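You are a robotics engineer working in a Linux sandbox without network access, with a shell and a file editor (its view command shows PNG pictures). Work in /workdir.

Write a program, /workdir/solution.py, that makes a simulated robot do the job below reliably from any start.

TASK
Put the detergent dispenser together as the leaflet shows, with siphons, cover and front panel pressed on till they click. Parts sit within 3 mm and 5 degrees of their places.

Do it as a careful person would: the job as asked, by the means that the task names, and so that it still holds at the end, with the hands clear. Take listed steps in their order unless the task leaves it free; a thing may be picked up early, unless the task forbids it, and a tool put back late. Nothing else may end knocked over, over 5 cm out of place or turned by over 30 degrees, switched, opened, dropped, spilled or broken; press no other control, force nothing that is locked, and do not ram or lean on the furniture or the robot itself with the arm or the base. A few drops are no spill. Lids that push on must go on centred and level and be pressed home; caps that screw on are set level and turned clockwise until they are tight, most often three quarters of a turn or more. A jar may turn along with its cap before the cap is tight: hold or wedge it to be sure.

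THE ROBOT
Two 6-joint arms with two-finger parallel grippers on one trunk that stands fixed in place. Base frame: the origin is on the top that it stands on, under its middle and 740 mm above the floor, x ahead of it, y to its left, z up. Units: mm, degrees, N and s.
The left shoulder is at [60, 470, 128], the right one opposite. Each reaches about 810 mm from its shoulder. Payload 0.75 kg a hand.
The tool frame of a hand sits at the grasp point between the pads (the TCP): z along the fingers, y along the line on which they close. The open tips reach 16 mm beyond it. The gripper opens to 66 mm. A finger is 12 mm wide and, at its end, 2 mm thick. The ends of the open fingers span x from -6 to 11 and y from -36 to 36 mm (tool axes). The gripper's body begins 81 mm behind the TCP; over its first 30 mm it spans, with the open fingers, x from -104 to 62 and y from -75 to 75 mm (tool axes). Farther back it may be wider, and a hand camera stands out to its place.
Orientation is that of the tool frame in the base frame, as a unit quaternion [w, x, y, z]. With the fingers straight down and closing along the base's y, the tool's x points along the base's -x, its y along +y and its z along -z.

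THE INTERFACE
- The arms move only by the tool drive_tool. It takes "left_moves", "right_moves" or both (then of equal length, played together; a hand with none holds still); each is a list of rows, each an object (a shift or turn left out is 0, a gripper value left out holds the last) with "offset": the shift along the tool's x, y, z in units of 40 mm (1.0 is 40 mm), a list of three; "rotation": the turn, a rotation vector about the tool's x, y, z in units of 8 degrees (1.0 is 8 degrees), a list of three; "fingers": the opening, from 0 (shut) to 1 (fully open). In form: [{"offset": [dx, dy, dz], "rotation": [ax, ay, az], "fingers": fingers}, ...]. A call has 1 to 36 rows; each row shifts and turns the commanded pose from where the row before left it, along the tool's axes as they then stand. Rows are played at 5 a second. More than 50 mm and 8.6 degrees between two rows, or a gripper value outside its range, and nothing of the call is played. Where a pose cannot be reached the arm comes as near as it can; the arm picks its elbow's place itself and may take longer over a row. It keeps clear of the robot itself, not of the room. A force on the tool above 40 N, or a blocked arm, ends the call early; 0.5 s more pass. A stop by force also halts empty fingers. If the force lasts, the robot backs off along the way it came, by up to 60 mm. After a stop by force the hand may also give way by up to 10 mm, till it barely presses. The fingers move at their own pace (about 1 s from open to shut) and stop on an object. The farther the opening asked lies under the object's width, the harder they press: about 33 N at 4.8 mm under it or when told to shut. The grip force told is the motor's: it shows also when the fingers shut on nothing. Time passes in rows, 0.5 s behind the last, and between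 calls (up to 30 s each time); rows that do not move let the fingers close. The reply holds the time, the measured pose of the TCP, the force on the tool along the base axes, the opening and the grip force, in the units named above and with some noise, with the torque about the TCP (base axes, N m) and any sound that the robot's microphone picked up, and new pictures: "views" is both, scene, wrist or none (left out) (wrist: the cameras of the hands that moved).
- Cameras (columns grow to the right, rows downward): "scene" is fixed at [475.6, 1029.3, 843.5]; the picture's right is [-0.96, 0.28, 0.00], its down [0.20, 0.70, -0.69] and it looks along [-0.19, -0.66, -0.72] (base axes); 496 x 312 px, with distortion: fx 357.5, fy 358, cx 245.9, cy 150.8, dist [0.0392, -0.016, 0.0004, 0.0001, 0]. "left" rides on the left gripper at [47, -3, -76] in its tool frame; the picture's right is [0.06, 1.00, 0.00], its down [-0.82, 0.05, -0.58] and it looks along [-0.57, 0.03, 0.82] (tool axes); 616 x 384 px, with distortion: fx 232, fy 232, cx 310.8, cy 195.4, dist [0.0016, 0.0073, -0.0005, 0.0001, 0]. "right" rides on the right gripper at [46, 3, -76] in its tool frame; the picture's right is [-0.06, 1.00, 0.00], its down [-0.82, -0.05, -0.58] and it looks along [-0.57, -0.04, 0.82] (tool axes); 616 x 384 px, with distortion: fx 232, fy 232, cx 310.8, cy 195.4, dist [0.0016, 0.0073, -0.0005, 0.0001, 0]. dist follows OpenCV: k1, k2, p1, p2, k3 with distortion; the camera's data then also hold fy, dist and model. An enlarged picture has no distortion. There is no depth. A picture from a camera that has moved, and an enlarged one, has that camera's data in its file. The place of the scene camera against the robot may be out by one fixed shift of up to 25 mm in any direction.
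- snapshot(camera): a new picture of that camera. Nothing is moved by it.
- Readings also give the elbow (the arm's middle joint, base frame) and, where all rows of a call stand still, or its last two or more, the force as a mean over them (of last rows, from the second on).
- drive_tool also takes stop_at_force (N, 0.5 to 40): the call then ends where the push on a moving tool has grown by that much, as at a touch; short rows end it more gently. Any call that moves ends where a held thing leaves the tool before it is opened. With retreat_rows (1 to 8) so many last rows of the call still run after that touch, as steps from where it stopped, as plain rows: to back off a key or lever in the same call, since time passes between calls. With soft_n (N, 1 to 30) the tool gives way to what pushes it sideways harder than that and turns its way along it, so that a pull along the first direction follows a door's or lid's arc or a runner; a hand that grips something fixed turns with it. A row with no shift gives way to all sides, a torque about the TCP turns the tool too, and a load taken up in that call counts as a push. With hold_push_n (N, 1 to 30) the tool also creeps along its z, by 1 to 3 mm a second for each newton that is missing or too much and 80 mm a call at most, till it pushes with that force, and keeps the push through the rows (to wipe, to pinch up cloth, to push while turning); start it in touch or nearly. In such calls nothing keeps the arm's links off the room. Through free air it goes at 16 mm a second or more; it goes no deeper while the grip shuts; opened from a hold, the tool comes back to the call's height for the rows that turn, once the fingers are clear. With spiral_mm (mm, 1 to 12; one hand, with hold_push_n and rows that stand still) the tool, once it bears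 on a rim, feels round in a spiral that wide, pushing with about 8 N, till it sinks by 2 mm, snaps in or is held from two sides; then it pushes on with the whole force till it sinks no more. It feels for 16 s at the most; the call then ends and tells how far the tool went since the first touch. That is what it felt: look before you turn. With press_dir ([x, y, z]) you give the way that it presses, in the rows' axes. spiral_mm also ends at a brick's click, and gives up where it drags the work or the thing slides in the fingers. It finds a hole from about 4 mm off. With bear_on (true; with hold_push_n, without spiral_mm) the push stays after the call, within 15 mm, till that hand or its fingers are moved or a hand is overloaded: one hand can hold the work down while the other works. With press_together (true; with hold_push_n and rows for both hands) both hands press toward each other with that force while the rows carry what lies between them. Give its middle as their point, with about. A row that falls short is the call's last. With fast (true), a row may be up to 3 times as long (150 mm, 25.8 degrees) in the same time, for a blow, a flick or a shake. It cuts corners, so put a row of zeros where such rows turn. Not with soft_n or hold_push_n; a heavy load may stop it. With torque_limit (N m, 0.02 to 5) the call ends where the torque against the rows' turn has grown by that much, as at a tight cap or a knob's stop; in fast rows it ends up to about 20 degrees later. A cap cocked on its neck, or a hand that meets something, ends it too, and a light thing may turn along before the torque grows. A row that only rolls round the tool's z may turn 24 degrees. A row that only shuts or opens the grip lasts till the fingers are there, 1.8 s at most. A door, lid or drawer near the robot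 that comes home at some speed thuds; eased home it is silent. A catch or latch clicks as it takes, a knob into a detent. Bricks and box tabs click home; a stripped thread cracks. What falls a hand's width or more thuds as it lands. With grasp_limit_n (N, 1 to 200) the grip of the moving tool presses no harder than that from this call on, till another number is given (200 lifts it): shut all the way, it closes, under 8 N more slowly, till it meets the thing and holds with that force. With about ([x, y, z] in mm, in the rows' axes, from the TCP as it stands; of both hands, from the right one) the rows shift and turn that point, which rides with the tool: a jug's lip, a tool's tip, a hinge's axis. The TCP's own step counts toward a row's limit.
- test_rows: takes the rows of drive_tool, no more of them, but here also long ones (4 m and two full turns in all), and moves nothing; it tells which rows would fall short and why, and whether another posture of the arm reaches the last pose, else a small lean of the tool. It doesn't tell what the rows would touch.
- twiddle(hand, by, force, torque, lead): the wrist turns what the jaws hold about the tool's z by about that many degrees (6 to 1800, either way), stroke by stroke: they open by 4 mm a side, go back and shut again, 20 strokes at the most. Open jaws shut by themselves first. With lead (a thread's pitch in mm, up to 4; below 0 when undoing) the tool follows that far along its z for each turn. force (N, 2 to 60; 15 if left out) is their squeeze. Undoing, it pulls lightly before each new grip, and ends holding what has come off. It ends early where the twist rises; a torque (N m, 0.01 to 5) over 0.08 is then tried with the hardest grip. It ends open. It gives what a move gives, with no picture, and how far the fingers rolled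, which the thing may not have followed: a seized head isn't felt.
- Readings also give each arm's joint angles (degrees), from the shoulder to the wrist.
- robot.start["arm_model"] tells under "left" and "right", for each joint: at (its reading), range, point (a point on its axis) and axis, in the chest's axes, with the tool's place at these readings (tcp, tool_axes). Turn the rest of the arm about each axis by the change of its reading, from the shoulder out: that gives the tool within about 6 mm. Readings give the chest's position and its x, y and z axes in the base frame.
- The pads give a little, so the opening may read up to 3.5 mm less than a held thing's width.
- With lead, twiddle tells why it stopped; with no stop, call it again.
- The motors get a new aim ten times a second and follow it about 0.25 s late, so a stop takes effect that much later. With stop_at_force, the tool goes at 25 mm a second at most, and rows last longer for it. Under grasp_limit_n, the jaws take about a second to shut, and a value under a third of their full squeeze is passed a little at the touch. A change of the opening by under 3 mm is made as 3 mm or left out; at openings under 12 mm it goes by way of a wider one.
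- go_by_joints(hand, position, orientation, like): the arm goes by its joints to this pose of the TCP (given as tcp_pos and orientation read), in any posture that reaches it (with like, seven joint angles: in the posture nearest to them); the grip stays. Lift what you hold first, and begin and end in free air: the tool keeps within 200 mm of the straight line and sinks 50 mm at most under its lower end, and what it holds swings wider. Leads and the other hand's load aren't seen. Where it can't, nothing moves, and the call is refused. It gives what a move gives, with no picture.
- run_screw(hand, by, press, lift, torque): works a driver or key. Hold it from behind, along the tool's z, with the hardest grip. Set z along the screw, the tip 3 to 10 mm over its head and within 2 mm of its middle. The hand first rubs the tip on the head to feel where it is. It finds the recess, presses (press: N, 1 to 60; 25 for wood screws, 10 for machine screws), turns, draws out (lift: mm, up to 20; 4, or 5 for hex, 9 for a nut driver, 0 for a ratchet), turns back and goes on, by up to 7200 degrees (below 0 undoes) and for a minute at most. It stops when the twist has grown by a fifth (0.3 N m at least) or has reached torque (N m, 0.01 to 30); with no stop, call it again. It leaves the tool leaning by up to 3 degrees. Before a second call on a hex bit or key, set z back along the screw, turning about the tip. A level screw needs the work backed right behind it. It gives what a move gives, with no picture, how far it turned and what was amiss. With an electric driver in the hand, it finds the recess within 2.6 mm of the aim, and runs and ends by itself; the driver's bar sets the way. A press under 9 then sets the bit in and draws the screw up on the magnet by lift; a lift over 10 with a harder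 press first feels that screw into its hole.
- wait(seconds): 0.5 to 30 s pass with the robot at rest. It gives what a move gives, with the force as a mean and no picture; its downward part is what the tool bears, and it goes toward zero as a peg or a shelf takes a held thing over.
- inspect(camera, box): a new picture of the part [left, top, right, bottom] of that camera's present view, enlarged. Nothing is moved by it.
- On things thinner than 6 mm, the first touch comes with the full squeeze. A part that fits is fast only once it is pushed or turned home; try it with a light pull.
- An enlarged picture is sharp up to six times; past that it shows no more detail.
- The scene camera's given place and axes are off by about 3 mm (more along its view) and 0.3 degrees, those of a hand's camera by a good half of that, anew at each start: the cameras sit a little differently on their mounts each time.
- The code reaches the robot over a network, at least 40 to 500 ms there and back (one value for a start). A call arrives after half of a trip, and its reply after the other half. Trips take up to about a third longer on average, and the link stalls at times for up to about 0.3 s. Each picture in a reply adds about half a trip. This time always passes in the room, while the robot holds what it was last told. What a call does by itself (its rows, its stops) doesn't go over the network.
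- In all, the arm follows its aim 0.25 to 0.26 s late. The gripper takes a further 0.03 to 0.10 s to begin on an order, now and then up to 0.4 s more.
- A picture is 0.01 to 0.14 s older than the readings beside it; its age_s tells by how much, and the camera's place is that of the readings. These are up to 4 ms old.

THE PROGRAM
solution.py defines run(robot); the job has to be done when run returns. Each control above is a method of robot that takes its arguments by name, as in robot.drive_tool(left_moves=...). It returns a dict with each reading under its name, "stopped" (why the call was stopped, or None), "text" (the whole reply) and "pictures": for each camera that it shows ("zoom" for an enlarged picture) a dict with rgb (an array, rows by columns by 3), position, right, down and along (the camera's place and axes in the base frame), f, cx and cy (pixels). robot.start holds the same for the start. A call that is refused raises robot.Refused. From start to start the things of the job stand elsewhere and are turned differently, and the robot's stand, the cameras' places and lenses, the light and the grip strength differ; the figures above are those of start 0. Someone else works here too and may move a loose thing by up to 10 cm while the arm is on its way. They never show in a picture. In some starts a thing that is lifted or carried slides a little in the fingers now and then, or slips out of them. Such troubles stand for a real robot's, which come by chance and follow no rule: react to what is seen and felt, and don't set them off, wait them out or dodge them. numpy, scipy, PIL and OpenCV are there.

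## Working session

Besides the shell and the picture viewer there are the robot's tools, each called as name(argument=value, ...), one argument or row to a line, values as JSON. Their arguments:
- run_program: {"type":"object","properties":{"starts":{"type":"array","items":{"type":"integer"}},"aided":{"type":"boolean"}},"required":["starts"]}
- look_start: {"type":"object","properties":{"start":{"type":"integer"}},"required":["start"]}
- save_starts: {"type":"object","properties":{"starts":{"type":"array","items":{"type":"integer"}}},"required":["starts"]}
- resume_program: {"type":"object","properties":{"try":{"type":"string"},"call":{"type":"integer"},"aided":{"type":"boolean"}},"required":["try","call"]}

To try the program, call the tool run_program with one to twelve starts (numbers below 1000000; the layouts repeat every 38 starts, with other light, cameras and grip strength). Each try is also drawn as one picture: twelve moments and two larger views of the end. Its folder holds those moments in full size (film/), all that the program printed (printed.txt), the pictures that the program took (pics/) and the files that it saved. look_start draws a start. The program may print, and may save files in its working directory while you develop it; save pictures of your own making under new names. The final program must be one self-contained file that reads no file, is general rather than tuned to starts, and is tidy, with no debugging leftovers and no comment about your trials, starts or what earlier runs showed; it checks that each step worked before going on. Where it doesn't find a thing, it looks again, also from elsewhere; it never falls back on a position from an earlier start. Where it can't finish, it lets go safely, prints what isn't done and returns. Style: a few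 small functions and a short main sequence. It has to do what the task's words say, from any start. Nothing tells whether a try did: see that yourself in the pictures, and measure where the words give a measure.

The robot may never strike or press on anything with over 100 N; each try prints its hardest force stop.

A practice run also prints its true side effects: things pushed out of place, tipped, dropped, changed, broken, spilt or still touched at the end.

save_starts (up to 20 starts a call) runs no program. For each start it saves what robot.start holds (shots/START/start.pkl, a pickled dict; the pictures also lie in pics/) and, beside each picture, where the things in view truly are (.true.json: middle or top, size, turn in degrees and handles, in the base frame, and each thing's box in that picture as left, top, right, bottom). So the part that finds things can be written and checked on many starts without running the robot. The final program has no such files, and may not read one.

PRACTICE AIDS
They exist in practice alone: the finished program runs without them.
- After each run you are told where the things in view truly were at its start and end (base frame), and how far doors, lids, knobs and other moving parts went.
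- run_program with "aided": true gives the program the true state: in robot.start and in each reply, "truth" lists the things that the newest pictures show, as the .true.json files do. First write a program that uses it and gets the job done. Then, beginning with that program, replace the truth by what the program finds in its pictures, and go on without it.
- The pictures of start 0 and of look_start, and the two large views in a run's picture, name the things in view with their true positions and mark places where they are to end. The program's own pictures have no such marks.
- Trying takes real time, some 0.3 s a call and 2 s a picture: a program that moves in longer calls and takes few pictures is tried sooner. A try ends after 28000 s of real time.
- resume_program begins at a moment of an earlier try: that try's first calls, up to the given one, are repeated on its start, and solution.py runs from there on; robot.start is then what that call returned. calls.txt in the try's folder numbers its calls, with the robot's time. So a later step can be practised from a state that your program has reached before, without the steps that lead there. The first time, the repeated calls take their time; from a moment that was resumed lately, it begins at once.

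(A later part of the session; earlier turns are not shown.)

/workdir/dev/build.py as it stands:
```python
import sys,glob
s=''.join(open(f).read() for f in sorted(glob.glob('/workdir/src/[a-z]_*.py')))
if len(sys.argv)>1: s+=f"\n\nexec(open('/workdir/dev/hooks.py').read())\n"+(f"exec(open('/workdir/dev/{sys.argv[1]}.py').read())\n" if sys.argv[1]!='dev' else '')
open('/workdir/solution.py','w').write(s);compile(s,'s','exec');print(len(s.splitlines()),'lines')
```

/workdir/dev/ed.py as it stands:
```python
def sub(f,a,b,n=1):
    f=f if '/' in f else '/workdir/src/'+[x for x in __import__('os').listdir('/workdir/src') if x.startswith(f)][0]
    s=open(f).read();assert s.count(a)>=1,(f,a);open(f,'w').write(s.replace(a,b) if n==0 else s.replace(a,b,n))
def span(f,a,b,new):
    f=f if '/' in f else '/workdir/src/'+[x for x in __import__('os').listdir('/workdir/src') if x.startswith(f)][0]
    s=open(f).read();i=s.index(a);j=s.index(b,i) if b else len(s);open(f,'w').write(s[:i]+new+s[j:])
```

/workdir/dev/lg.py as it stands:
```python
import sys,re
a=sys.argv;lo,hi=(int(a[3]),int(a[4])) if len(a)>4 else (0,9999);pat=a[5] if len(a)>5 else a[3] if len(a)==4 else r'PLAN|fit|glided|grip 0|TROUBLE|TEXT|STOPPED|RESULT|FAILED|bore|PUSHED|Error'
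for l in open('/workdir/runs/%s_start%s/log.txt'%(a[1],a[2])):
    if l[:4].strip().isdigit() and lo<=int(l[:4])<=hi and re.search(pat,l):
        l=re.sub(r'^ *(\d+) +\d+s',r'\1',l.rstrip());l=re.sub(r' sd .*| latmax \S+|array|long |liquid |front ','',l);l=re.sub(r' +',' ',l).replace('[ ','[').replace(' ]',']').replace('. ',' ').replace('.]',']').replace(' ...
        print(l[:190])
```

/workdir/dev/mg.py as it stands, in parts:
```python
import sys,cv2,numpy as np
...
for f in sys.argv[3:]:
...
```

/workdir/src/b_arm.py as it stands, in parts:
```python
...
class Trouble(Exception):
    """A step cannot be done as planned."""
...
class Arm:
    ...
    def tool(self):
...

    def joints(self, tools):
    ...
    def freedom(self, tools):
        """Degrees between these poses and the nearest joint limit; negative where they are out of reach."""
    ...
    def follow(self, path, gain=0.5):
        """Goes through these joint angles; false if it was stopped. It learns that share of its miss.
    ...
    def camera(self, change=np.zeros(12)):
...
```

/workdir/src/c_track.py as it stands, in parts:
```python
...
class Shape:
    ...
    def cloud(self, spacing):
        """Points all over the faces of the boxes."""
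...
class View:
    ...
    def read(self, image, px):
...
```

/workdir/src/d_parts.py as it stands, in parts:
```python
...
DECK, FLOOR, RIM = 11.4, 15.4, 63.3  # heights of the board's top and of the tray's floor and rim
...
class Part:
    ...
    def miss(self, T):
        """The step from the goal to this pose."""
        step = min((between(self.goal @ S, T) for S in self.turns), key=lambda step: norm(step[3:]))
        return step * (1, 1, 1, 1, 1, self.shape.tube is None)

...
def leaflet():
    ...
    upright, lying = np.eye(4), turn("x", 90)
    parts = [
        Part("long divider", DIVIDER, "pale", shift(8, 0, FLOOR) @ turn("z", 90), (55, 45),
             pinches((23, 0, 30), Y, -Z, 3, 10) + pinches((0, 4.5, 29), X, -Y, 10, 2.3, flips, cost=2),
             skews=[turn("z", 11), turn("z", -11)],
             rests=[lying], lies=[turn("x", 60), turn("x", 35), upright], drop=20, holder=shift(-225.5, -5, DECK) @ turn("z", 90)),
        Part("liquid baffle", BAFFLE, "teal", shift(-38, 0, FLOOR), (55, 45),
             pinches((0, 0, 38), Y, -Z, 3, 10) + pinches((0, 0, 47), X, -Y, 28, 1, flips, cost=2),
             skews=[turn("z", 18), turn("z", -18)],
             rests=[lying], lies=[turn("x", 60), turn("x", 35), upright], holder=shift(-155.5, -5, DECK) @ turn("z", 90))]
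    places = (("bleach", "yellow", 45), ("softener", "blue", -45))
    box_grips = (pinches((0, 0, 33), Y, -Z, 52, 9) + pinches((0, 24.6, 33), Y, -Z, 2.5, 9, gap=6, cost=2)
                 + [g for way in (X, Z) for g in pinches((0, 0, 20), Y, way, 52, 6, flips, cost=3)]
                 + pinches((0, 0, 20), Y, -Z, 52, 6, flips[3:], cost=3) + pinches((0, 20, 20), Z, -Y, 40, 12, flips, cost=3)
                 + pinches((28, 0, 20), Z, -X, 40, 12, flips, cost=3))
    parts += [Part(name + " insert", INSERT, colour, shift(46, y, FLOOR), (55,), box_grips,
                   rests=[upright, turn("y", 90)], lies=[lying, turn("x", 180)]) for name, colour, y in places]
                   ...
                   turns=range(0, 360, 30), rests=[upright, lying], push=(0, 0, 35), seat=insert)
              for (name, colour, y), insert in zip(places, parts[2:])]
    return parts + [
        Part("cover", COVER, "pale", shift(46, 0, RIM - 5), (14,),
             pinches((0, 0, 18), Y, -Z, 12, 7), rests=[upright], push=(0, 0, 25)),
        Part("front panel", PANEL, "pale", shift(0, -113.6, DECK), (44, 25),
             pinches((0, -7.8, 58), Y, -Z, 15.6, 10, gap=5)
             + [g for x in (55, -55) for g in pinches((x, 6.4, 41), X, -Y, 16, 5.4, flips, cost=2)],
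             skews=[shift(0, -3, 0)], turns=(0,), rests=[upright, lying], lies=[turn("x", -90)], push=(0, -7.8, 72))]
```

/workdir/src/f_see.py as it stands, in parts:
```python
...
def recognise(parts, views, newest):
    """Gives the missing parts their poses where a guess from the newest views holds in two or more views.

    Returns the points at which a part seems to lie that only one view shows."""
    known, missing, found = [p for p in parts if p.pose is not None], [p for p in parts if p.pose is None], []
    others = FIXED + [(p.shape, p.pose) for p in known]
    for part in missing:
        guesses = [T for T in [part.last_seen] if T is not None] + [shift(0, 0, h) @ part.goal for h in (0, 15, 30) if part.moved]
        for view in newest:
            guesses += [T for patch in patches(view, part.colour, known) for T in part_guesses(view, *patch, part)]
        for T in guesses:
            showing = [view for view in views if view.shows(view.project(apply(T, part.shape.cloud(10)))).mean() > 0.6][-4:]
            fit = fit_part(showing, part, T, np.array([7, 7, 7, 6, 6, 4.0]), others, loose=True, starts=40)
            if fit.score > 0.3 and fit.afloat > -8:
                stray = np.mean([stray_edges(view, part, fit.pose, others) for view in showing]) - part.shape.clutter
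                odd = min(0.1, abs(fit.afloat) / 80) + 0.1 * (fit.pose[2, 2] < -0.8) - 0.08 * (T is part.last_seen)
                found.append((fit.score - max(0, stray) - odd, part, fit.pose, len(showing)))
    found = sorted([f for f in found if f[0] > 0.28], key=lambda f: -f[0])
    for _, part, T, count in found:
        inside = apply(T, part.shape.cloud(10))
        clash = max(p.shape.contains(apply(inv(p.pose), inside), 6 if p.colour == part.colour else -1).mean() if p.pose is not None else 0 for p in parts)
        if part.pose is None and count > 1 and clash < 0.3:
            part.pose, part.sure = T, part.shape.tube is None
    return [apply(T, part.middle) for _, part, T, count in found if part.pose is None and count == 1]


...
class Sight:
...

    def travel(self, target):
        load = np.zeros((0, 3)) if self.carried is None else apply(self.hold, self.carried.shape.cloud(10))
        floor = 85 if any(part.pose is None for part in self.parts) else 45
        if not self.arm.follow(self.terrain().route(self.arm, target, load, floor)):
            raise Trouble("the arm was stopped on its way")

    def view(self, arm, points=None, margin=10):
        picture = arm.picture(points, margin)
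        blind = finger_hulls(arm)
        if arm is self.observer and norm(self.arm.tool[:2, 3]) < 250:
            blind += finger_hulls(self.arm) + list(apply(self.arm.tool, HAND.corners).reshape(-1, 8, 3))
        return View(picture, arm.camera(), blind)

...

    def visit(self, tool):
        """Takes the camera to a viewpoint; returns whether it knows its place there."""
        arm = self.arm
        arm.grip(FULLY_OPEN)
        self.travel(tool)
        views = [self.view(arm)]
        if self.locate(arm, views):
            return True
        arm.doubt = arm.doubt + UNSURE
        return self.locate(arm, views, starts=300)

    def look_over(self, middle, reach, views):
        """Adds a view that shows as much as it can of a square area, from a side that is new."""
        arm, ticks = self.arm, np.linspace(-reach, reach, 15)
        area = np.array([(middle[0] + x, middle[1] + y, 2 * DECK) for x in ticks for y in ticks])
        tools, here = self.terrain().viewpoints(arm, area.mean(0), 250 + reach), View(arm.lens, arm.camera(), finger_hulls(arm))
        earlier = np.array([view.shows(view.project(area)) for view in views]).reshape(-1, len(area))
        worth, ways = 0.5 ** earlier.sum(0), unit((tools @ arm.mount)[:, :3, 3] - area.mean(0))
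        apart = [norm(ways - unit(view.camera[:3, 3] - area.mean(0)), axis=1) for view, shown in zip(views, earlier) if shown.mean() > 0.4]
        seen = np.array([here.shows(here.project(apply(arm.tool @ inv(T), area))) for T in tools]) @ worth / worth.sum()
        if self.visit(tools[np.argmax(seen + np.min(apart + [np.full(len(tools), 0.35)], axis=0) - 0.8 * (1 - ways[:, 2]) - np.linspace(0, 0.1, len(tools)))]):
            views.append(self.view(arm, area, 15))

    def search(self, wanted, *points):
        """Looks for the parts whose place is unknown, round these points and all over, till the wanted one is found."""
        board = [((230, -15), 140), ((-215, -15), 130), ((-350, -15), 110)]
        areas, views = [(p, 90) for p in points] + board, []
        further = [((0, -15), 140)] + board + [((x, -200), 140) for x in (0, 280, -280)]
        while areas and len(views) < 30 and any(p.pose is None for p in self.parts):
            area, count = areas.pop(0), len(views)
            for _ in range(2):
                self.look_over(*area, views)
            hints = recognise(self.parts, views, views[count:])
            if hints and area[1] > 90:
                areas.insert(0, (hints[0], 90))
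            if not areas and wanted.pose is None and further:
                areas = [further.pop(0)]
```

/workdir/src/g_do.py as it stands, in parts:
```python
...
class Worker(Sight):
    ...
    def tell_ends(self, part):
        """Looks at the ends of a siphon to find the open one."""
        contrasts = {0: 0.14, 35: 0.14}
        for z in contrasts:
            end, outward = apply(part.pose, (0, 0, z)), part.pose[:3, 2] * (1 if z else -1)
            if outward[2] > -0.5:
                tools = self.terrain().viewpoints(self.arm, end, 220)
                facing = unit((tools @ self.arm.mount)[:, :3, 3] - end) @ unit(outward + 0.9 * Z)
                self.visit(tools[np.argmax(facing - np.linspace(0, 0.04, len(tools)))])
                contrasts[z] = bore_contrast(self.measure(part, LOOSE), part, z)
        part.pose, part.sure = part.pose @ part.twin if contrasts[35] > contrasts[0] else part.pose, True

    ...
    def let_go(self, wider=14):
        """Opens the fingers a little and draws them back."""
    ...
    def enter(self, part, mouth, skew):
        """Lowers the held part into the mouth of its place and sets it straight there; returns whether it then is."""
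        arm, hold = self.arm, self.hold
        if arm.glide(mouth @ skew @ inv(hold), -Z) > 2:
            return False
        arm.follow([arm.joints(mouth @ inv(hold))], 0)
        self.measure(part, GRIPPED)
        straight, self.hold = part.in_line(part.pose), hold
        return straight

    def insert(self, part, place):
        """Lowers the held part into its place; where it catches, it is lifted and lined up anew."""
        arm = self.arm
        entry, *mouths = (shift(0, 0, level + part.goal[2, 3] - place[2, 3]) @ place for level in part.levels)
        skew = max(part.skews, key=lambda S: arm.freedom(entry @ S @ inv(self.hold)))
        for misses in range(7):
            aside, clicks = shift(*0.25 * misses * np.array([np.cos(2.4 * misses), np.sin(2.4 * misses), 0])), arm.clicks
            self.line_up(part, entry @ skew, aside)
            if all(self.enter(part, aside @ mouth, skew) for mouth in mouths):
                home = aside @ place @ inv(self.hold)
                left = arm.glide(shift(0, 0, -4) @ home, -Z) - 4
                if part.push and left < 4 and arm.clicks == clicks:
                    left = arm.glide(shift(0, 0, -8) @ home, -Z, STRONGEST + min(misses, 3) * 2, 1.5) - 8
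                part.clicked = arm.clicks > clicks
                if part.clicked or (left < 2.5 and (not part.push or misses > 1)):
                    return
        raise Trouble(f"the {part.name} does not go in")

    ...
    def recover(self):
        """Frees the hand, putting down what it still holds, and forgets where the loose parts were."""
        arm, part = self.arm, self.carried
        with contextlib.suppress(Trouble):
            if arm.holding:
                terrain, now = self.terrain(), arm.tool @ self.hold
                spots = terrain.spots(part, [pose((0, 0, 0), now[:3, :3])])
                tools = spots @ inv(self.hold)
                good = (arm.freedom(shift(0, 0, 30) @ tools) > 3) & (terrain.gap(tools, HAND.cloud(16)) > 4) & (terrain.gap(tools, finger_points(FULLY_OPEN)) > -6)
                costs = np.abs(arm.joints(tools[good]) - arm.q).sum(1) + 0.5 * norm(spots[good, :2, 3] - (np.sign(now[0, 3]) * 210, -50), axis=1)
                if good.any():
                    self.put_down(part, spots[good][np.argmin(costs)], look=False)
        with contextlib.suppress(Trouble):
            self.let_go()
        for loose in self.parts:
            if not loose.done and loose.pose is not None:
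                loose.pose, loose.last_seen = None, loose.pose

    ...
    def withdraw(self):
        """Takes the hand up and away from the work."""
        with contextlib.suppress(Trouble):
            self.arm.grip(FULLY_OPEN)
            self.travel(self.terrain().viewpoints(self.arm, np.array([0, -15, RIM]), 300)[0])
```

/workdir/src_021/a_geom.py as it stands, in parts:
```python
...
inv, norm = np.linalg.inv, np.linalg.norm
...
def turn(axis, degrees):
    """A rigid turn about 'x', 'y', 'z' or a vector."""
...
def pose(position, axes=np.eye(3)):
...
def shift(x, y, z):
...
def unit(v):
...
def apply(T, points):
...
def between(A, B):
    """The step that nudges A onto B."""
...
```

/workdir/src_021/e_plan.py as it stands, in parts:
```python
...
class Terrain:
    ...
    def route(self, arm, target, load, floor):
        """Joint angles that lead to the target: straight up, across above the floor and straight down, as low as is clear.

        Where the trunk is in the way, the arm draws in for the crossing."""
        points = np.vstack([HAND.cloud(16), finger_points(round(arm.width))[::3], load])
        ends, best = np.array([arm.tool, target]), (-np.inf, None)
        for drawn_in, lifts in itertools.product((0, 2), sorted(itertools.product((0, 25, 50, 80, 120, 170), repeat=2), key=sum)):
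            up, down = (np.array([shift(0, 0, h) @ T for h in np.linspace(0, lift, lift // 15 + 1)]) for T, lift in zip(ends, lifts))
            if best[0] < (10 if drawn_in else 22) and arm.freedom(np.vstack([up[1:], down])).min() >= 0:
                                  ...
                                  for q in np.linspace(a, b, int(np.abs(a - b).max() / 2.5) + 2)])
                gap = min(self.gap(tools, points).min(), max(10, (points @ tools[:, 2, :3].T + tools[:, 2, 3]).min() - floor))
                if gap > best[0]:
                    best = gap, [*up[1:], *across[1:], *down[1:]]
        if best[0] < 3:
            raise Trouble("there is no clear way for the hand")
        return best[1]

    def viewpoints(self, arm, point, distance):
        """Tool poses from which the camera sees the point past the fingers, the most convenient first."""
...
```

```bash
cd /workdir; cat > dev/x2.py <<'EOF'
exec(open('/workdir/dev/ed.py').read())
sub('e_','''                gap = min(self.gap(tools, points).min(), max(10,''','''                gaps = self.gap(tools, points)
                gap = min(gaps[np.argmax(gaps > -300) * (drawn_in > 0):].min(), max(10,''')
sub('e_','''        if best[0] < 3:
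            raise Trouble("there is no clear way for the hand")
        return best[1]
''','''        return best[1] if best[0] > 3 else None
''')
sub('e_','''        Where the trunk is in the way, the arm draws in for the crossing."""''','''        Where the trunk is in the way, the arm draws in for the crossing. None if there is no such way."""''')
span('f_','    def travel(','    def view(','''    def travel(self, *targets):
        """Takes the hand to the first of these poses to which there is a clear way."""
        load = np.zeros((0, 3)) if self.carried is None else apply(self.hold, self.carried.shape.cloud(10))
        floor, terrain = 85 if any(part.pose is None for part in self.parts) else 45, self.terrain()
        path = next(filter(None, (terrain.route(self.arm, target, load, floor) for target in targets[:30])), None)
        if path is None:
            raise Trouble("there is no clear way for the hand")
        if not self.arm.follow(path):
            raise Trouble("the arm was stopped on its way")

''')
sub('f_','''    def visit(self, tool):
        """Takes the camera to a viewpoint; returns whether it knows its place there."""''','''    def visit(self, tools, merits):
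        """Takes the camera to the best of these viewpoints; returns whether it knows its place there."""''')
sub('f_','self.travel(tool)','self.travel(*tools[np.argsort(-merits)])')
sub('f_','''        if self.visit(tools[np.argmax(seen + np.min(apart + [np.full(len(tools), 0.35)], axis=0) - 0.8 * (1 - ways[:, 2]) - np.linspace(0, 0.1, len(tools)))]):''','''        new = np.min(apart + [np.full(len(tools), 0.35)], axis=0)
        if self.visit(tools, seen + new - 0.8 * (1 - ways[:, 2]) - np.linspace(0, 0.1, len(tools))):''')
sub('g_','self.visit(tools[np.argmax(facing - np.linspace(0, 0.04, len(tools)))])','self.visit(tools, facing - np.linspace(0, 0.04, len(tools)))')
sub('g_','self.travel(self.terrain().viewpoints(self.arm, np.array([0, -15, RIM]), 300)[0])','self.travel(*self.terrain().viewpoints(self.arm, np.array([0, -15, RIM]), 300))')
sub('g_','''        with contextlib.suppress(Trouble):
            self.let_go()
''','''        with contextlib.suppress(Trouble):
            if self.carried or arm.tool[2, 3] < 105:
                self.let_go()
''')
sub('g_','''        arm.follow([arm.joints(mouth @ inv(hold))], 0)
''','''        for _ in range(2):
            arm.follow([arm.joints(mouth @ inv(hold))])
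''')
sub('d_','''        """The step from the goal to this pose."""
        step = min((between(self.goal @ S, T) for S in self.turns), key=lambda step: norm(step[3:]))''','''        """The step from the goal to this pose, about the part's middle."""
        middle = shift(*self.middle)
        step = min((between(self.goal @ S @ middle, T @ middle) for S in self.turns), key=lambda step: norm(step[3:]))''')
sub('d_','skews=[shift(0, -3, 0)]','skews=[shift(0, -2.5, 0)]')
EOF
python3 dev/x2.py; for s in 48 51 62; do echo == $s; python3 dev/lg.py 022 $s 'TROUBLE|STOPPED|PUSHED|FAILED|RESULT|PLAN' | uniq | cut -c1-150 | head -40; done
```

```text
== 48
31 PLAN divider grip 2 [-178.5 45.5 40.6] [174.5 6.8 -175.2] to [-176 -120.9 18.9] [0 0 90] False q [-18 37 71 -3 81 132] [-4 5 124 0 53 -130]
64 PLAN divider grip 17 [-175.8 -158 35.8] [-89.9 53.2 -179.6] to [8 0 15.4] [-90 0 0] True q [25 6 147 -87 50 153] [-60 21 105 38 71 65]
124 RESULT divider True [-1.17 0.06 -0.34 0.13 0.95 -0.12] False (([7.8, -0.3, 39]), 135.0, 0, [15.0, 63.0])
124 PLAN baffle grip 0 [-151.6 -5.1 56.6] [-89.6 1.7 177.8] to [-38 0 15.4] [180 0 0] True q [-19 20 97 1 62 32] [-34 15 103 0 63 -71]
177 RESULT baffle True [-0.22 0.33 0.35 -0.1 0.13 0.02] False (([-38.2, 0.5, 42]), 45.0, 0, [15.0, 69.0])
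177 PLAN bleach insert grip 0 [194.5 -40.4 52.1] [-23.7 0.6 179.9] to [46 45 15.4] [0 0 0] True q [-69 13 108 0 60 -82] [-46 22 94 0 66 98]
232 RESULT bleach insert True [-0.58 0.13 0.06 -0.26 0.27 0.11] False (([45.3, 45.7, 35]), 45.0, 0, [15.0, 55.0])
232 PLAN softener insert grip 1 [179.9 70 52.6] [-179.9 2.2 -179.5] to [46 -45 15.4] [180 0 0] True q [-61 30 80 -3 70 83] [-46 7 116 0 58 97]
278 RESULT softener insert True [-0.84 1.48 0.24 -0.23 0.3 -0.26] False (([44.5, -42.7, 35]), -135.0, 0, [15.0, 55.0])
282 PLAN bleach siphon grip 81 [211 -115.3 49.7] [134.7 2.6 -179.4] to [45.5 45.2 19.4] [150 0 0] True q [-75 5 120 -3 57 115] [-46 22 93 0 66 7]
338 RESULT bleach siphon True [-0.57 0.86 0.5 -0.15 -0.45 0] True (([44.5, 46.4, 37]), 0.0, 0, [19.0, 54.0])
342 PLAN softener siphon grip 81 [150.5 -115 59.7] [-57.5 -1.4 179.8] to [45.3 -43.4 19.4] [150 0 0] True q [-66 -1 125 -2 57 -44] [-46 7 115 0 58 8]
345 PLAN softener siphon grip 1 [150.3 -115.3 49.5] [-177.6 0.3 -179.6] to [45.3 -43.4 19.4] [-90 0 0] True q [-66 0 127 -1 55 75] [-46 7 115 0 59 8]
394 RESULT softener siphon True [0.24 0.06 0.44 -0.15 -0.23 -0] True (([45.3, -42 , 37]), -48.0, 0, [19.0, 54.0])
394 PLAN cover grip 1 [295.8 -5.4 39.8] [-180 -0.4 179.8] to [46 0 58.3] [0 0 0] True q [-78 28 87 0 67 64] [-46 12 102 0 67 -83]
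442 RESULT cover True [-0.24 -0.13 0.53 -0.08 -0.18 0.12] True (([46 , -0.3, 71]), 45.0, 0, [58.0, 83.0])
442 PLAN panel grip 21 [-290.3 -12.4 45.3] [84.4 -0.6 179.9] to [-224.8 -102.8 27] [0 0 90] False q [-4 34 75 -1 72 -125] [7 17 104 0 60 60]
460 STOPPED stopped in row 7 (left hand): the held thing left the tool; the commanded pose is now the measured one
460 TROUBLE the part slipped out of the fingers
469 PLAN panel grip 20 [-283 -14.4 44.9] [-95 0.1 179.7] to [-224.8 -102.8 27] [0 0 90] False q [-5 33 77 0 71 53] [7 17 104 0 60 -120]
488 locate l FAILED m0.73 n90 [0 0 0 0 0 0]
500 PLAN panel grip 13 [-171.1 -150.4 44.2] [-90 44.9 -179.9] to [-104.2 -145.5 11.4] [165 0 0] False q [19 0 145 -76 42 135] [20 1 139 -62 53 -47]
== 51
20 PLAN divider grip 2 [-181.5 -20.1 46.8] [-179.9 30.9 -179.8] to [-176 -120.9 18.9] [0 0 90] False q [0 27 93 -20 83 141] [3 -1 132 1 49 -133]
57 PLAN divider grip 17 [-175.9 -156.5 35.7] [-89.6 53.3 -179.9] to [8 0 15.4] [-90 0 0] True q [38 3 150 -75 55 145] [-64 12 117 39 68 50]
115 RESULT divider True [-1.08 -0.53 -0.12 -0.03 0.99 -0.05] False (([7.1, -1 , 39]), -45.0, 0, [15.0, 63.0])
115 PLAN baffle grip 20 [-160.1 -27.7 72] [-78.5 49.4 -165] to [-38 0 15.4] [180 0 0] True q [8 3 136 -78 44 110] [-34 7 115 1 58 100]
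120 TROUBLE the baffle isn't where it was expected
145 PLAN baffle grip 0 [-150.6 -4.6 55.2] [-89.8 0.2 174.1] to [-38 0 15.4] [0 0 0] True q [-19 12 110 7 56 21] [-33 7 115 1 58 100]
188 RESULT baffle True [-0.44 0.16 0.23 0.4 0.26 0.33] False (([-37.5, -0.3, 42]), -135.0, 0, [15.0, 69.0])
188 PLAN bleach insert grip 0 [181.1 -20.5 52.8] [-179.7 -2.6 179.5] to [46 45 15.4] [0 0 0] True q [-72 8 114 4 58 60] [-48 13 107 1 60 86]
234 RESULT bleach insert True [-0.69 -0.32 0.19 -0.33 0.29 -0.02] False (([45.3, 44.3, 35]), -135.0, 0, [15.0, 55.0])
234 PLAN softener insert grip 1 [196.6 72.3 52.3] [129.1 -1.2 178.2] to [46 -45 15.4] [0 0 0] True q [-67 22 94 1 62 118] [-48 -1 127 1 55 -94]
281 RESULT softener insert True [0.47 -0.45 0.33 -0.33 0.77 0.25] False (([46 , -45.5, 35]), 45.0, 0, [15.0, 55.0])
285 PLAN bleach siphon grip 61 [210.6 -115 49.7] [-82.7 -2.3 -180] to [45.4 44.8 19.4] [180 0 0] True q [-82 -2 129 -1 54 -44] [-47 13 107 1 60 -3]
338 RESULT bleach siphon True [0.23 2.19 0.95 0.37 0.47 0] True (([46 , 46.4, 37]), -143.0, 0, [19.0, 54.0])
342 PLAN softener siphon grip 41 [150.6 -115.2 59.1] [-166.2 1.3 179.6] to [46.7 -45.3 19.4] [-150 0 0] True q [-71 -10 135 0 53 49] [-47 -1 126 1 55 
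345 PLAN softener siphon grip 160 [151 -115.2 49.5] [-166.2 -0.3 180] to [46.7 -45.3 19.4] [-150 0 0] True q [-73 -8 135 1 52 47] [-48 -1 126 1 55 -4]
389 RESULT softener siphon True [0.12 0.51 0.64 -0.12 -0.18 0] True (([46.7, -44.8, 37]), -70.0, 0, [19.0, 54.0])
389 PLAN cover grip 0 [296 -5.6 38.8] [0 -0.4 -179.6] to [46 0 58.3] [180 0 0] True q [-83 21 98 0 60 -129] [-47 4 114 1 63 -93]
429 RESULT cover True [-0.14 0.18 0.77 -0.02 -0.19 0.16] True (([46 , -0.3, 71]), -135.0, 0, [58.0, 83.0])
429 PLAN panel grip 1 [-305.6 -4.6 75.7] [-90 0 179.8] to [0 -113.6 11.4] [0 0 0] True q [0 27 80 1 72 44] [-36 -18 139 1 58 -82]
== 62
20 PLAN divider grip 3 [-111.5 -43.7 38.2] [3.2 -0.7 -176.3] to [-176 -120.9 18.9] [0 0 90] False q [-21 12 113 -2 52 -68] [-4 5 124 0 52 41]
52 PLAN divider grip 17 [-177.1 -159.7 36] [-90.5 52.5 180] to [8 0 15.4] [-90 0 0] True q [25 5 147 -86 48 144] [-61 21 105 38 70 56]
107 RESULT divider True [-1.08 -0.12 -0.01 -0.28 1.1 0.16] False (([7.8, -0.3, 39]), -45.0, 0, [15.0, 63.0])
107 PLAN baffle grip 0 [-155.1 -5.8 55.7] [-89.8 0.3 -179.6] to [-38 0 15.4] [0 0 0] True q [-19 21 96 0 63 26] [-35 15 104 0 61 100]
217 PUSHED: not entered
301 TROUBLE the baffle does not go in
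332 PLAN baffle grip 16 [-166.5 -19.7 45] [-80.5 -33.4 -179.5] to [-38 0 15.4] [180 0 0] True q [-20 42 68 8 102 14] [-29 -3 135 -38 15 50]
386 RESULT baffle True [-0.53 -0.55 -0.14 -0.47 0.02 0.57] False (([-38.9, -0.3, 42]), -134.0, 0, [15.0, 69.0])
386 PLAN bleach insert grip 0 [209.3 -33.2 52.2] [-103.7 0.8 179] to [46 45 15.4] [180 0 0] True q [-72 16 104 1 59 -14] [-47 22 93 0 64 -92]
434 RESULT bleach insert True [0.52 -0.95 -0.11 -0.28 0.14 -0.3] False (([45.3, 45.7, 35]), 45.0, 0, [15.0, 55.0])
434 PLAN softener insert grip 1 [150.2 71.4 51.6] [-62.3 0.4 -179.9] to [46 -45 15.4] [0 0 0] True q [-58 29 83 0 68 -41] [-46 7 116 0 57 -92]
```

```bash
cd /workdir; python3 dev/lg.py 022 62 107 386 | cut -c1-170; python3 dev/lg.py 022 51 FOUND | head -3;  python3 dev/lg.py 022 51 115 150
```

```text
107 fit divider m0.53 n587 [6.9 -0.1 15.4] [-89.8 -0.3 -1.1] step [-0.8 -1.3 0.1 -0.7 0.7 0.2] err [-0.4 0.3 0.4]
107 fit divider m0.53 n611 [7 0 15.6] [-89.9 -0.1 -1.1] step [-1 0 0.2 -0.1 1.1 0.1] err [-0.3 0.3 0.6]
107 RESULT divider True [-1.08 -0.12 -0.01 -0.28 1.1 0.16] False (([7.8, -0.3, 39]), -45.0, 0, [15.0, 63.0])
107 PLAN baffle grip 0 [-155.1 -5.8 55.7] [-89.8 0.3 -179.6] to [-38 0 15.4] [0 0 0] True q [-19 21 96 0 63 26] [-35 15 104 0 61 100]
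111 fit baffle m0.57 n235 [-155.6 -4.8 11.8] [90.2 -0.3 0.3] step [-0.8 0.8 0.1 0 0.7 -0] err [-0.6 -0.5 0.8]
117 glided left 0.7 off [0.2 1.4 0.7 0.3 -0.1 -0.1] w17.5 12.4:4 5.1:4 0.7:4
118 grip 0 -> 1.8
121 fit baffle m0.56 n181 [-42.6 3.1 78.1] [17.8 -0.4 0.8] step [-0.8 0.4 2.7 1.2 -0.2 -0.2] err [-1 0.1 4.1]
124 fit baffle m0.57 n179 [-39.1 0.3 71.9] [17.8 0.4 0] step [-0.4 0.6 0.9 1.1 0.4 -0.3] err [-0.7 -0.2 4.9]
129 glided left -0.6 off [0.1 -0.8 -0.6 -0.3 -0.1 0] w1.8 6.0:3 1.9:4 -0.6:0
132 fit baffle m0.56 n195 [-37.6 -0.3 56.3] [0 0.4 -0.6] step [-0.2 0.5 -2.5 1 0.2 -0.1] err [-1.3 0.3 2.3]
144 glided left 8.1 off [-0.2 0.2 8.1 0.1 0.2 -0] w1.8 23.7:3 19.9:3 16.0:4 11.4:3 8.7:5 7.9:13 8.1:2
147 fit baffle m0.58 n178 [-36.8 -1.2 75.6] [17.6 0 -0.3] step [0.2 0.6 0 1.1 0.1 -0.3] err [-0.8 0.6 4.6]
150 fit baffle m0.59 n175 [-37.2 0.1 70.3] [17.7 -0.3 -0.4] step [0 0.6 0.3 1.2 0 -0.3] err [-0.5 1.2 5.3]
159 glided left -0.2 off [-0.3 -0.3 -0.2 -0.2 -0.1 0.3] w1.8 6.5:3 2.5:4 -0.2:2
162 fit baffle m0.53 n198 [-38.5 1.1 57.4] [0.3 -0.2 -0.7] step [-0.3 0.5 -2 0.9 0.1 -0.1] err [-0.4 0.9 2.4]
174 glided left 8.0 off [-0.4 0.5 8 0.1 -0.1 0.3] w1.8 25.1:3 20.0:3 16.3:3 12.2:4 8.4:5 7.9:12 8.0:-1
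177 fit baffle m0.57 n178 [-37.2 -0.2 75.7] [17.7 0.3 0.1] step [-0.5 0.4 -0.2 0.9 0.7 -0.3] err [-0.3 0.8 4.7]
180 fit baffle m0.59 n177 [-38 -0.8 70.8] [18.2 -0.1 -0.2] step [-0.2 0.6 1 1.1 0.3 -0.2] err [-0.6 1 5.8]
183 glided left 0.2 off [0.2 -0.1 0.2 -0.2 0 -0] w1.8 6.7:3 2.6:4 0.2:4
186 fit baffle m0.55 n198 [-38.6 0.5 55.5] [0.1 1.3 -0.5] step [-1 0.5 -3.2 1 1.7 -0.2] err [-1.2 1.7 2.5]
199 glided left 9.0 off [0.6 1.3 9 0.6 0 0] w1.8 18.9:3 16.2:4 11.4:4 9.3:7 8.9:11 8.9:13 9.0:5
202 fit baffle m0.58 n177 [-38 -1.9 73.6] [17.9 0.3 -0.3] step [-0.3 0.4 -1.2 1 0.5 -0.3] err [-0.4 1.4 4.6]
205 fit baffle m0.59 n176 [-38.6 -0.8 70.1] [18.2 0.1 -0.2] step [-0.1 0.6 0.5 1.1 0.3 -0.3] err [-0.4 0.3 5.1]
214 glided left 0.4 off [-0.1 0.2 0.4 0 0.2 -0.1] w1.8 6.7:3 2.9:3 0.4:3
217 fit baffle m0.50 n198 [-39.8 2.1 56.9] [0.2 1.7 -0.5] step [-1.3 0.4 -2.4 0.9 1.7 -0.2] err [-1.5 1.1 2.9]
217 PUSHED: not entered
220 fit baffle m0.56 n175 [-38 -0.7 77.1] [18 0.1 0.3] step [-0.2 0.6 0.5 1.1 0.3 -0.3] err [-0.4 0.8 5.1]
223 fit baffle m0.58 n175 [-38.2 -0.8 70.2] [18.3 -0.3 -0.1] step [-0.2 0.6 0.2 1.1 0.3 -0.2] err [-0.8 0.8 5.2]
228 glided left 1.2 off [0.2 -0.2 1.2 -0.2 0 0] w1.8 5.7:2 1.4:4 1.2:1
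231 fit baffle m0.53 n193 [-38.5 0.5 56.6] [0.3 -0.6 -0.5] step [0.3 0.5 -2.4 1 -0.3 -0.1] err [0.2 1.1 3.6]
245 glided left 9.2 off [0.2 1.1 9.2 0.3 0.1 0] w1.8 16.0:4 11.5:4 9.2:7 9.1:7 9.1:11 8.9:15 9.2:3
248 fit baffle m0.58 n178 [-37.8 -2.1 73.9] [17.8 0.3 -0.5] step [-0.3 0.5 -1 1 0.4 -0.3] err [-0.2 1.2 4.9]
251 fit baffle m0.61 n182 [-38.1 -0.5 68.4] [18 0.1 0] step [-0.2 0.5 -0.3 1 0.4 -0.3] err [0.1 0.5 4.4]
258 glided left 1.2 off [0.3 0.7 1.2 0.3 -0.1 -0.1] w1.8 6.9:3 3.1:3 1.2:4
261 fit baffle m0.54 n198 [-37.5 0.3 58.3] [0.4 0.1 -0.3] step [0 0.6 -1.6 1 0.1 -0.1] err [-0.6 1.4 3.3]
275 glided left 7.7 off [-0.2 1 7.7 0.1 0.2 0.2] w1.8 20.0:4 15.0:1 12.2:4 7.9:4 7.7:11 7.6:15 7.7:1
278 fit baffle m0.58 n178 [-36.7 -2.2 74.4] [18.1 0.3 -0.7] step [-0.4 0.4 0 1 0.4 -0.3] err [0.1 0.5 4.4]
281 fit baffle m0.59 n177 [-37.8 -0.4 70.4] [18.2 0.1 -0.1] step [-0.2 0.5 0.4 1.1 0.3 -0.2] err [-0.3 1.4 5.4]
286 glided left -0.2 off [0 -0.1 -0.2 0 0 -0.1] w1.8 6.9:3 2.1:3 -0.2:1
289 fit baffle m0.52 n201 [-38.5 1.7 57.3] [0.3 -0.3 -0.5] step [-0.1 0.5 -1.8 1 -0.2 -0.2] err [-0.4 1.4 3.3]
301 glided left 8.5 off [0.5 -0.5 8.5 -0.1 0 0] w1.8 23.6:4 19.7:4 16.1:4 12.3:4 8.6:6 8.3:13 8.5:0
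301 TROUBLE the baffle does not go in
308 glided left 11.6 off [1.1 1.2 11.6 0.1 0.2 0.2] w1.8 16.0:3 12.2:3 11.6:7 11.5:11 11.6:2
332 PLAN baffle grip 16 [-166.5 -19.7 45] [-80.5 -33.4 -179.5] to [-38 0 15.4] [180 0 0] True q [-20 42 68 8 102 14] [-29 -3 135 -38 15 50]
335 fit baffle m0.70 n259 [-158 -66.9 12.4] [-170.3 0 68.2] step [0.1 0.5 -1.1 2.1 0.8 -0] err [-0.3 0.5 1.5]
345 glided left 0.3 off [0.2 0.9 -0.2 0 -0.1 -0.1] w41.5 18.8:6 15.3:6 12.1:6 8.4:6 4.2:5 0.3:5
346 grip 0 -> 26.8
351 fit baffle m0.59 n286 [-39.6 -3 76] [162.4 -0.4 -0] step [0.2 1.2 -0.1 0.4 -0.4 0.2] err [0.2 0.7 1]
356 fit baffle m0.58 n297 [-38.1 -0.3 71.5] [162.2 -0.1 -0.4] step [-0.1 0.2 -0.2 -0.4 -0.1 0.3] err [0 0.5 1.5]
361 glided left 0.7 off [-0.4 0.1 0.7 -0.1 0.1 -0] w26.8 7.0:4 3.4:4 0.7:4
364 fit baffle m0.63 n267 [-36.2 -0.4 62.3] [179.4 0.1 -0.4] step [-0.3 -0.2 0.2 0.1 -0.4 0.1] err [-0.2 -0.3 1.3]
381 glided left 4.4 off [0.1 1.5 4.4 0.7 -0.1 -0.1] w26.8 7.6:4 4.8:6 4.6:9 4.5:9 4.5:11 4.5:15 4.4:-0
386 fit baffle m0.63 n224 [-38.5 -0.1 15.3] [-179.5 0 -0] step [-0.7 -2.4 -0.7 -0.7 0.1 0.5] err [0.4 0.2 0.3]
386 fit baffle m0.65 n222 [-38.5 -0.5 15.3] [-179.4 0 0.5] step [-0.5 -0.5 -0.1 -0.5 0 0.6] err [0.4 0 0.3]
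386 RESULT baffle True [-0.53 -0.55 -0.14 -0.47 0.02 0.57] False (([-38.9, -0.3, 42]), -134.0, 0, [15.0, 69.0])
386 PLAN bleach insert grip 0 [209.3 -33.2 52.2] [-103.7 0.8 179] to [46 45 15.4] [180 0 0] True q [-72 16 104 1 59 -14] [-47 22 93 0 64 -92]
17 FOUND divider [-197 -20.2 16.3] [90 0.2 59.1] mid [-176.5 -20.2 28.6] truth (([-175.4, -20.8, 28]), 135.0, 60, [10.0, 46.0])
17 FOUND baffle [-155.4 6.2 44.4] [-78.5 49.4 15] mid [-158.2 -14.6 61.4] truth (([-152.7, -5.2, 38]), -45.0, 7, [11.0, 65.0])
17 FOUND bleach insert [179.7 -19.4 12.8] [-0.1 0.7 2] mid [179.9 -20.1 32.8] truth (([180.3, -20.1, 31]), -135.0, 0, [11.0, 51.0])
115 fit divider m0.65 n565 [6.9 -0.5 15.3] [-90.1 0 -1] step [-0.6 -0.5 -0.2 -0.1 0.6 0.1] err [0.2 0.5 0.3]
115 fit divider m0.63 n514 [8.5 -0.5 15.2] [-90 0 0.9] step [0.5 -0.5 -0.2 0 -0.9 -0] err [1 0.5 0.2]
115 RESULT divider True [-1.08 -0.53 -0.12 -0.03 0.99 -0.05] False (([7.1, -1 , 39]), -45.0, 0, [15.0, 63.0])
115 PLAN baffle grip 20 [-160.1 -27.7 72] [-78.5 49.4 -165] to [-38 0 15.4] [180 0 0] True q [8 3 136 -78 44 110] [-34 7 115 1 58 100]
120 fit baffle m0.20 n141 [-151.8 10.5 45.6] [-80.5 50.4 11.7] step [3.6 4.3 1.2 0.5 2.3 0.6] err [-1.1 -5.3 24.5]
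120 TROUBLE the baffle isn't where it was expected
145 PLAN baffle grip 0 [-150.6 -4.6 55.2] [-89.8 0.2 174.1] to [-38 0 15.4] [0 0 0] True q [-19 12 110 7 56 21] [-33 7 115 1 58 100]
149 fit baffle m0.64 n234 [-156.3 -4.6 12.1] [89.9 -0.4 6.9] step [-1.2 -0.2 0.6 0.2 1 -0.3] err [-0.4 0.4 0.9]
```

```bash
cd /workdir; cat dev/fshow.py; python3 dev/mg.py 2 1 runs/022_start62/v0150_fit_0.jpg runs/022_start62/v0150_fit_1.jpg runs/022_start62/v0162_fit_0.jpg runs/022_start62/v0162_fit_1.jpg
```

```text
exec(open('/workdir/dev/load.py').read())
P={p.name:p for p in leaflet()};ims=[];SH=[TRAY,BOARD,DIVIDER,BAFFLE,INSERT,SIPHON,COVER,PANEL]
run=sys.argv[1];V=views_of(run);F=pickle.load(open('runs/%s/fits.pkl'%run,'rb'))
for a in sys.argv[2:]:
    c,name,vi,guess,spread,others,k,T,m,tr=max([f for f in F if f[0]==int(a)],key=lambda f:f[8]);part=P[name]
    for i in vi:
        v=V[i];px=v.project(apply(T,part.shape.corners));lo=np.clip(px.min(0)-40,0,None).astype(int);hi=(px.max(0)+40).astype(int)
        k=3;im=overlay(v,[(part.shape,T)]+[(SH[j],U) for j,U in others],k)[lo[1]*k:hi[1]*k,lo[0]*k:hi[0]*k];z=min(640/im.shape[1],480/im.shape[0]);ims.append(cv2.resize(im,None,fx=z,fy=z,interpolation=cv2.INTER_AREA))
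montage(ims,4 if max(i.shape[1] for i in ims)<420 else 2)
```

View /workdir/dev/m.png

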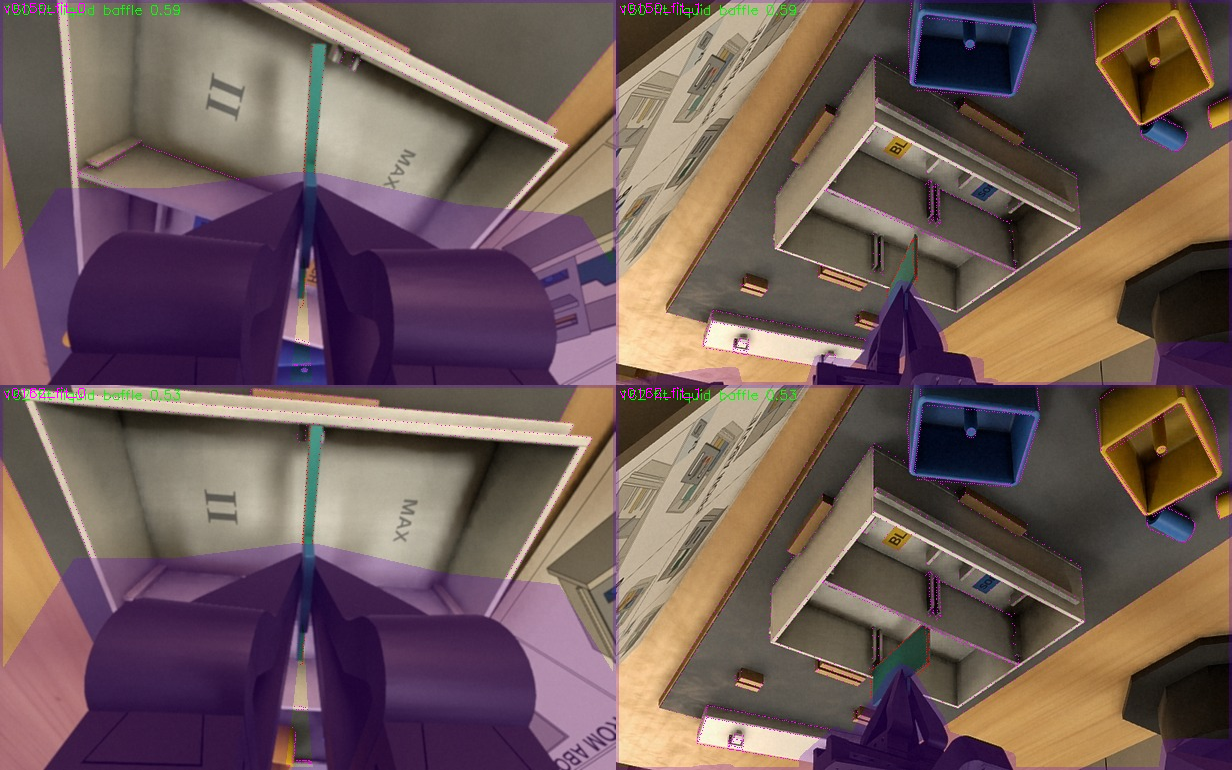

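```bash
cd /workdir; cat > dev/x2.py <<'EOF'
exec(open('/workdir/dev/ed.py').read())
sub('d_','skews=[turn("z", 18), turn("z", -18)]','skews=[turn("z", -18), turn("z", 18)]')
sub('g_','skew = max(part.skews, key=lambda S: arm.freedom(entry @ S @ inv(self.hold)))','skew = max(part.skews, key=lambda S: min(5, arm.freedom(entry @ S @ inv(self.hold))))')
sub('g_','if part.push and left < 4 and','if part.push and left < 6 and')
sub('g_','(left < 2.5 and (not part.push or misses > 1))','(left < 6 and (not part.push or misses > 1))')
sub('f_','apart = [norm(ways - unit(view.camera[:3, 3] - area.mean(0)), axis=1) for view, shown in zip(views, earlier) if shown.mean() > 0.4]','''apart = [norm((ways - unit(view.camera[:3, 3] - area.mean(0))) * (1, 0.4, 1), axis=1)
                 for view, shown in zip(views, earlier) if shown.mean() > 0.4]''')
sub('f_','''                odd = min(0.1, abs(fit.afloat) / 80) + 0.1 * (fit.pose[2, 2] < -0.8) - 0.08 * (T is part.last_seen)
''','''                slant, flipped = abs(fit.pose[2, 0]) * norm(fit.pose[:2, 0]), fit.pose[2, 2] < -0.8
                odd = min(0.1, abs(fit.afloat) / 80) + 0.25 * slant + 0.1 * flipped - 0.08 * (T is part.last_seen)
''')
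EOF
python3 dev/x2.py; python3 dev/build.py dev; (python3 dev/mock.py 0 1 2 4 8 13 24 | grep -v "put together" | uniq | head -20); python3 dev/rtest.py 022
```

```text
1213 lines
    ld21* lb0* bi1* si0* bs60* ss9 ss41* cc0* fp26 fp0* 268 calls 8s
    ld16* lb0* bi0* si0* bs13 bs41* ss7 ss13 ss41* cc0* fp7 fp13 fp0* 345 calls 11s
    ld3 ld17* lb0* bi1* si0* bs20* ss81* cc0* fp27 fp0* 270 calls 6s
    ld21* lb0* bi1* si1* bs101* ss8 ss41* cc0* fp0* 240 calls 6s
    ld3 ld17* lb0* bi1* si0* bs1* ss3 ss8 ss41* cc0* fp26 fp0* 316 calls 8s
    ld17* lb0* bi1* si0* bs20* ss81* cc1* fp0* 225 calls 4s
    ld3 ld17* lb0* bi0* si1* bs9 bs101* ss8 ss41* cc0* fp3 fp13 fp0* 349 calls 10s
022_start33 6 views 15s 
022_start39 6 views 17s 
022_start40 6 views 16s 
022_start43 4 views 14s 
022_start45 4 views 14s bleach siphon d3 a7
```

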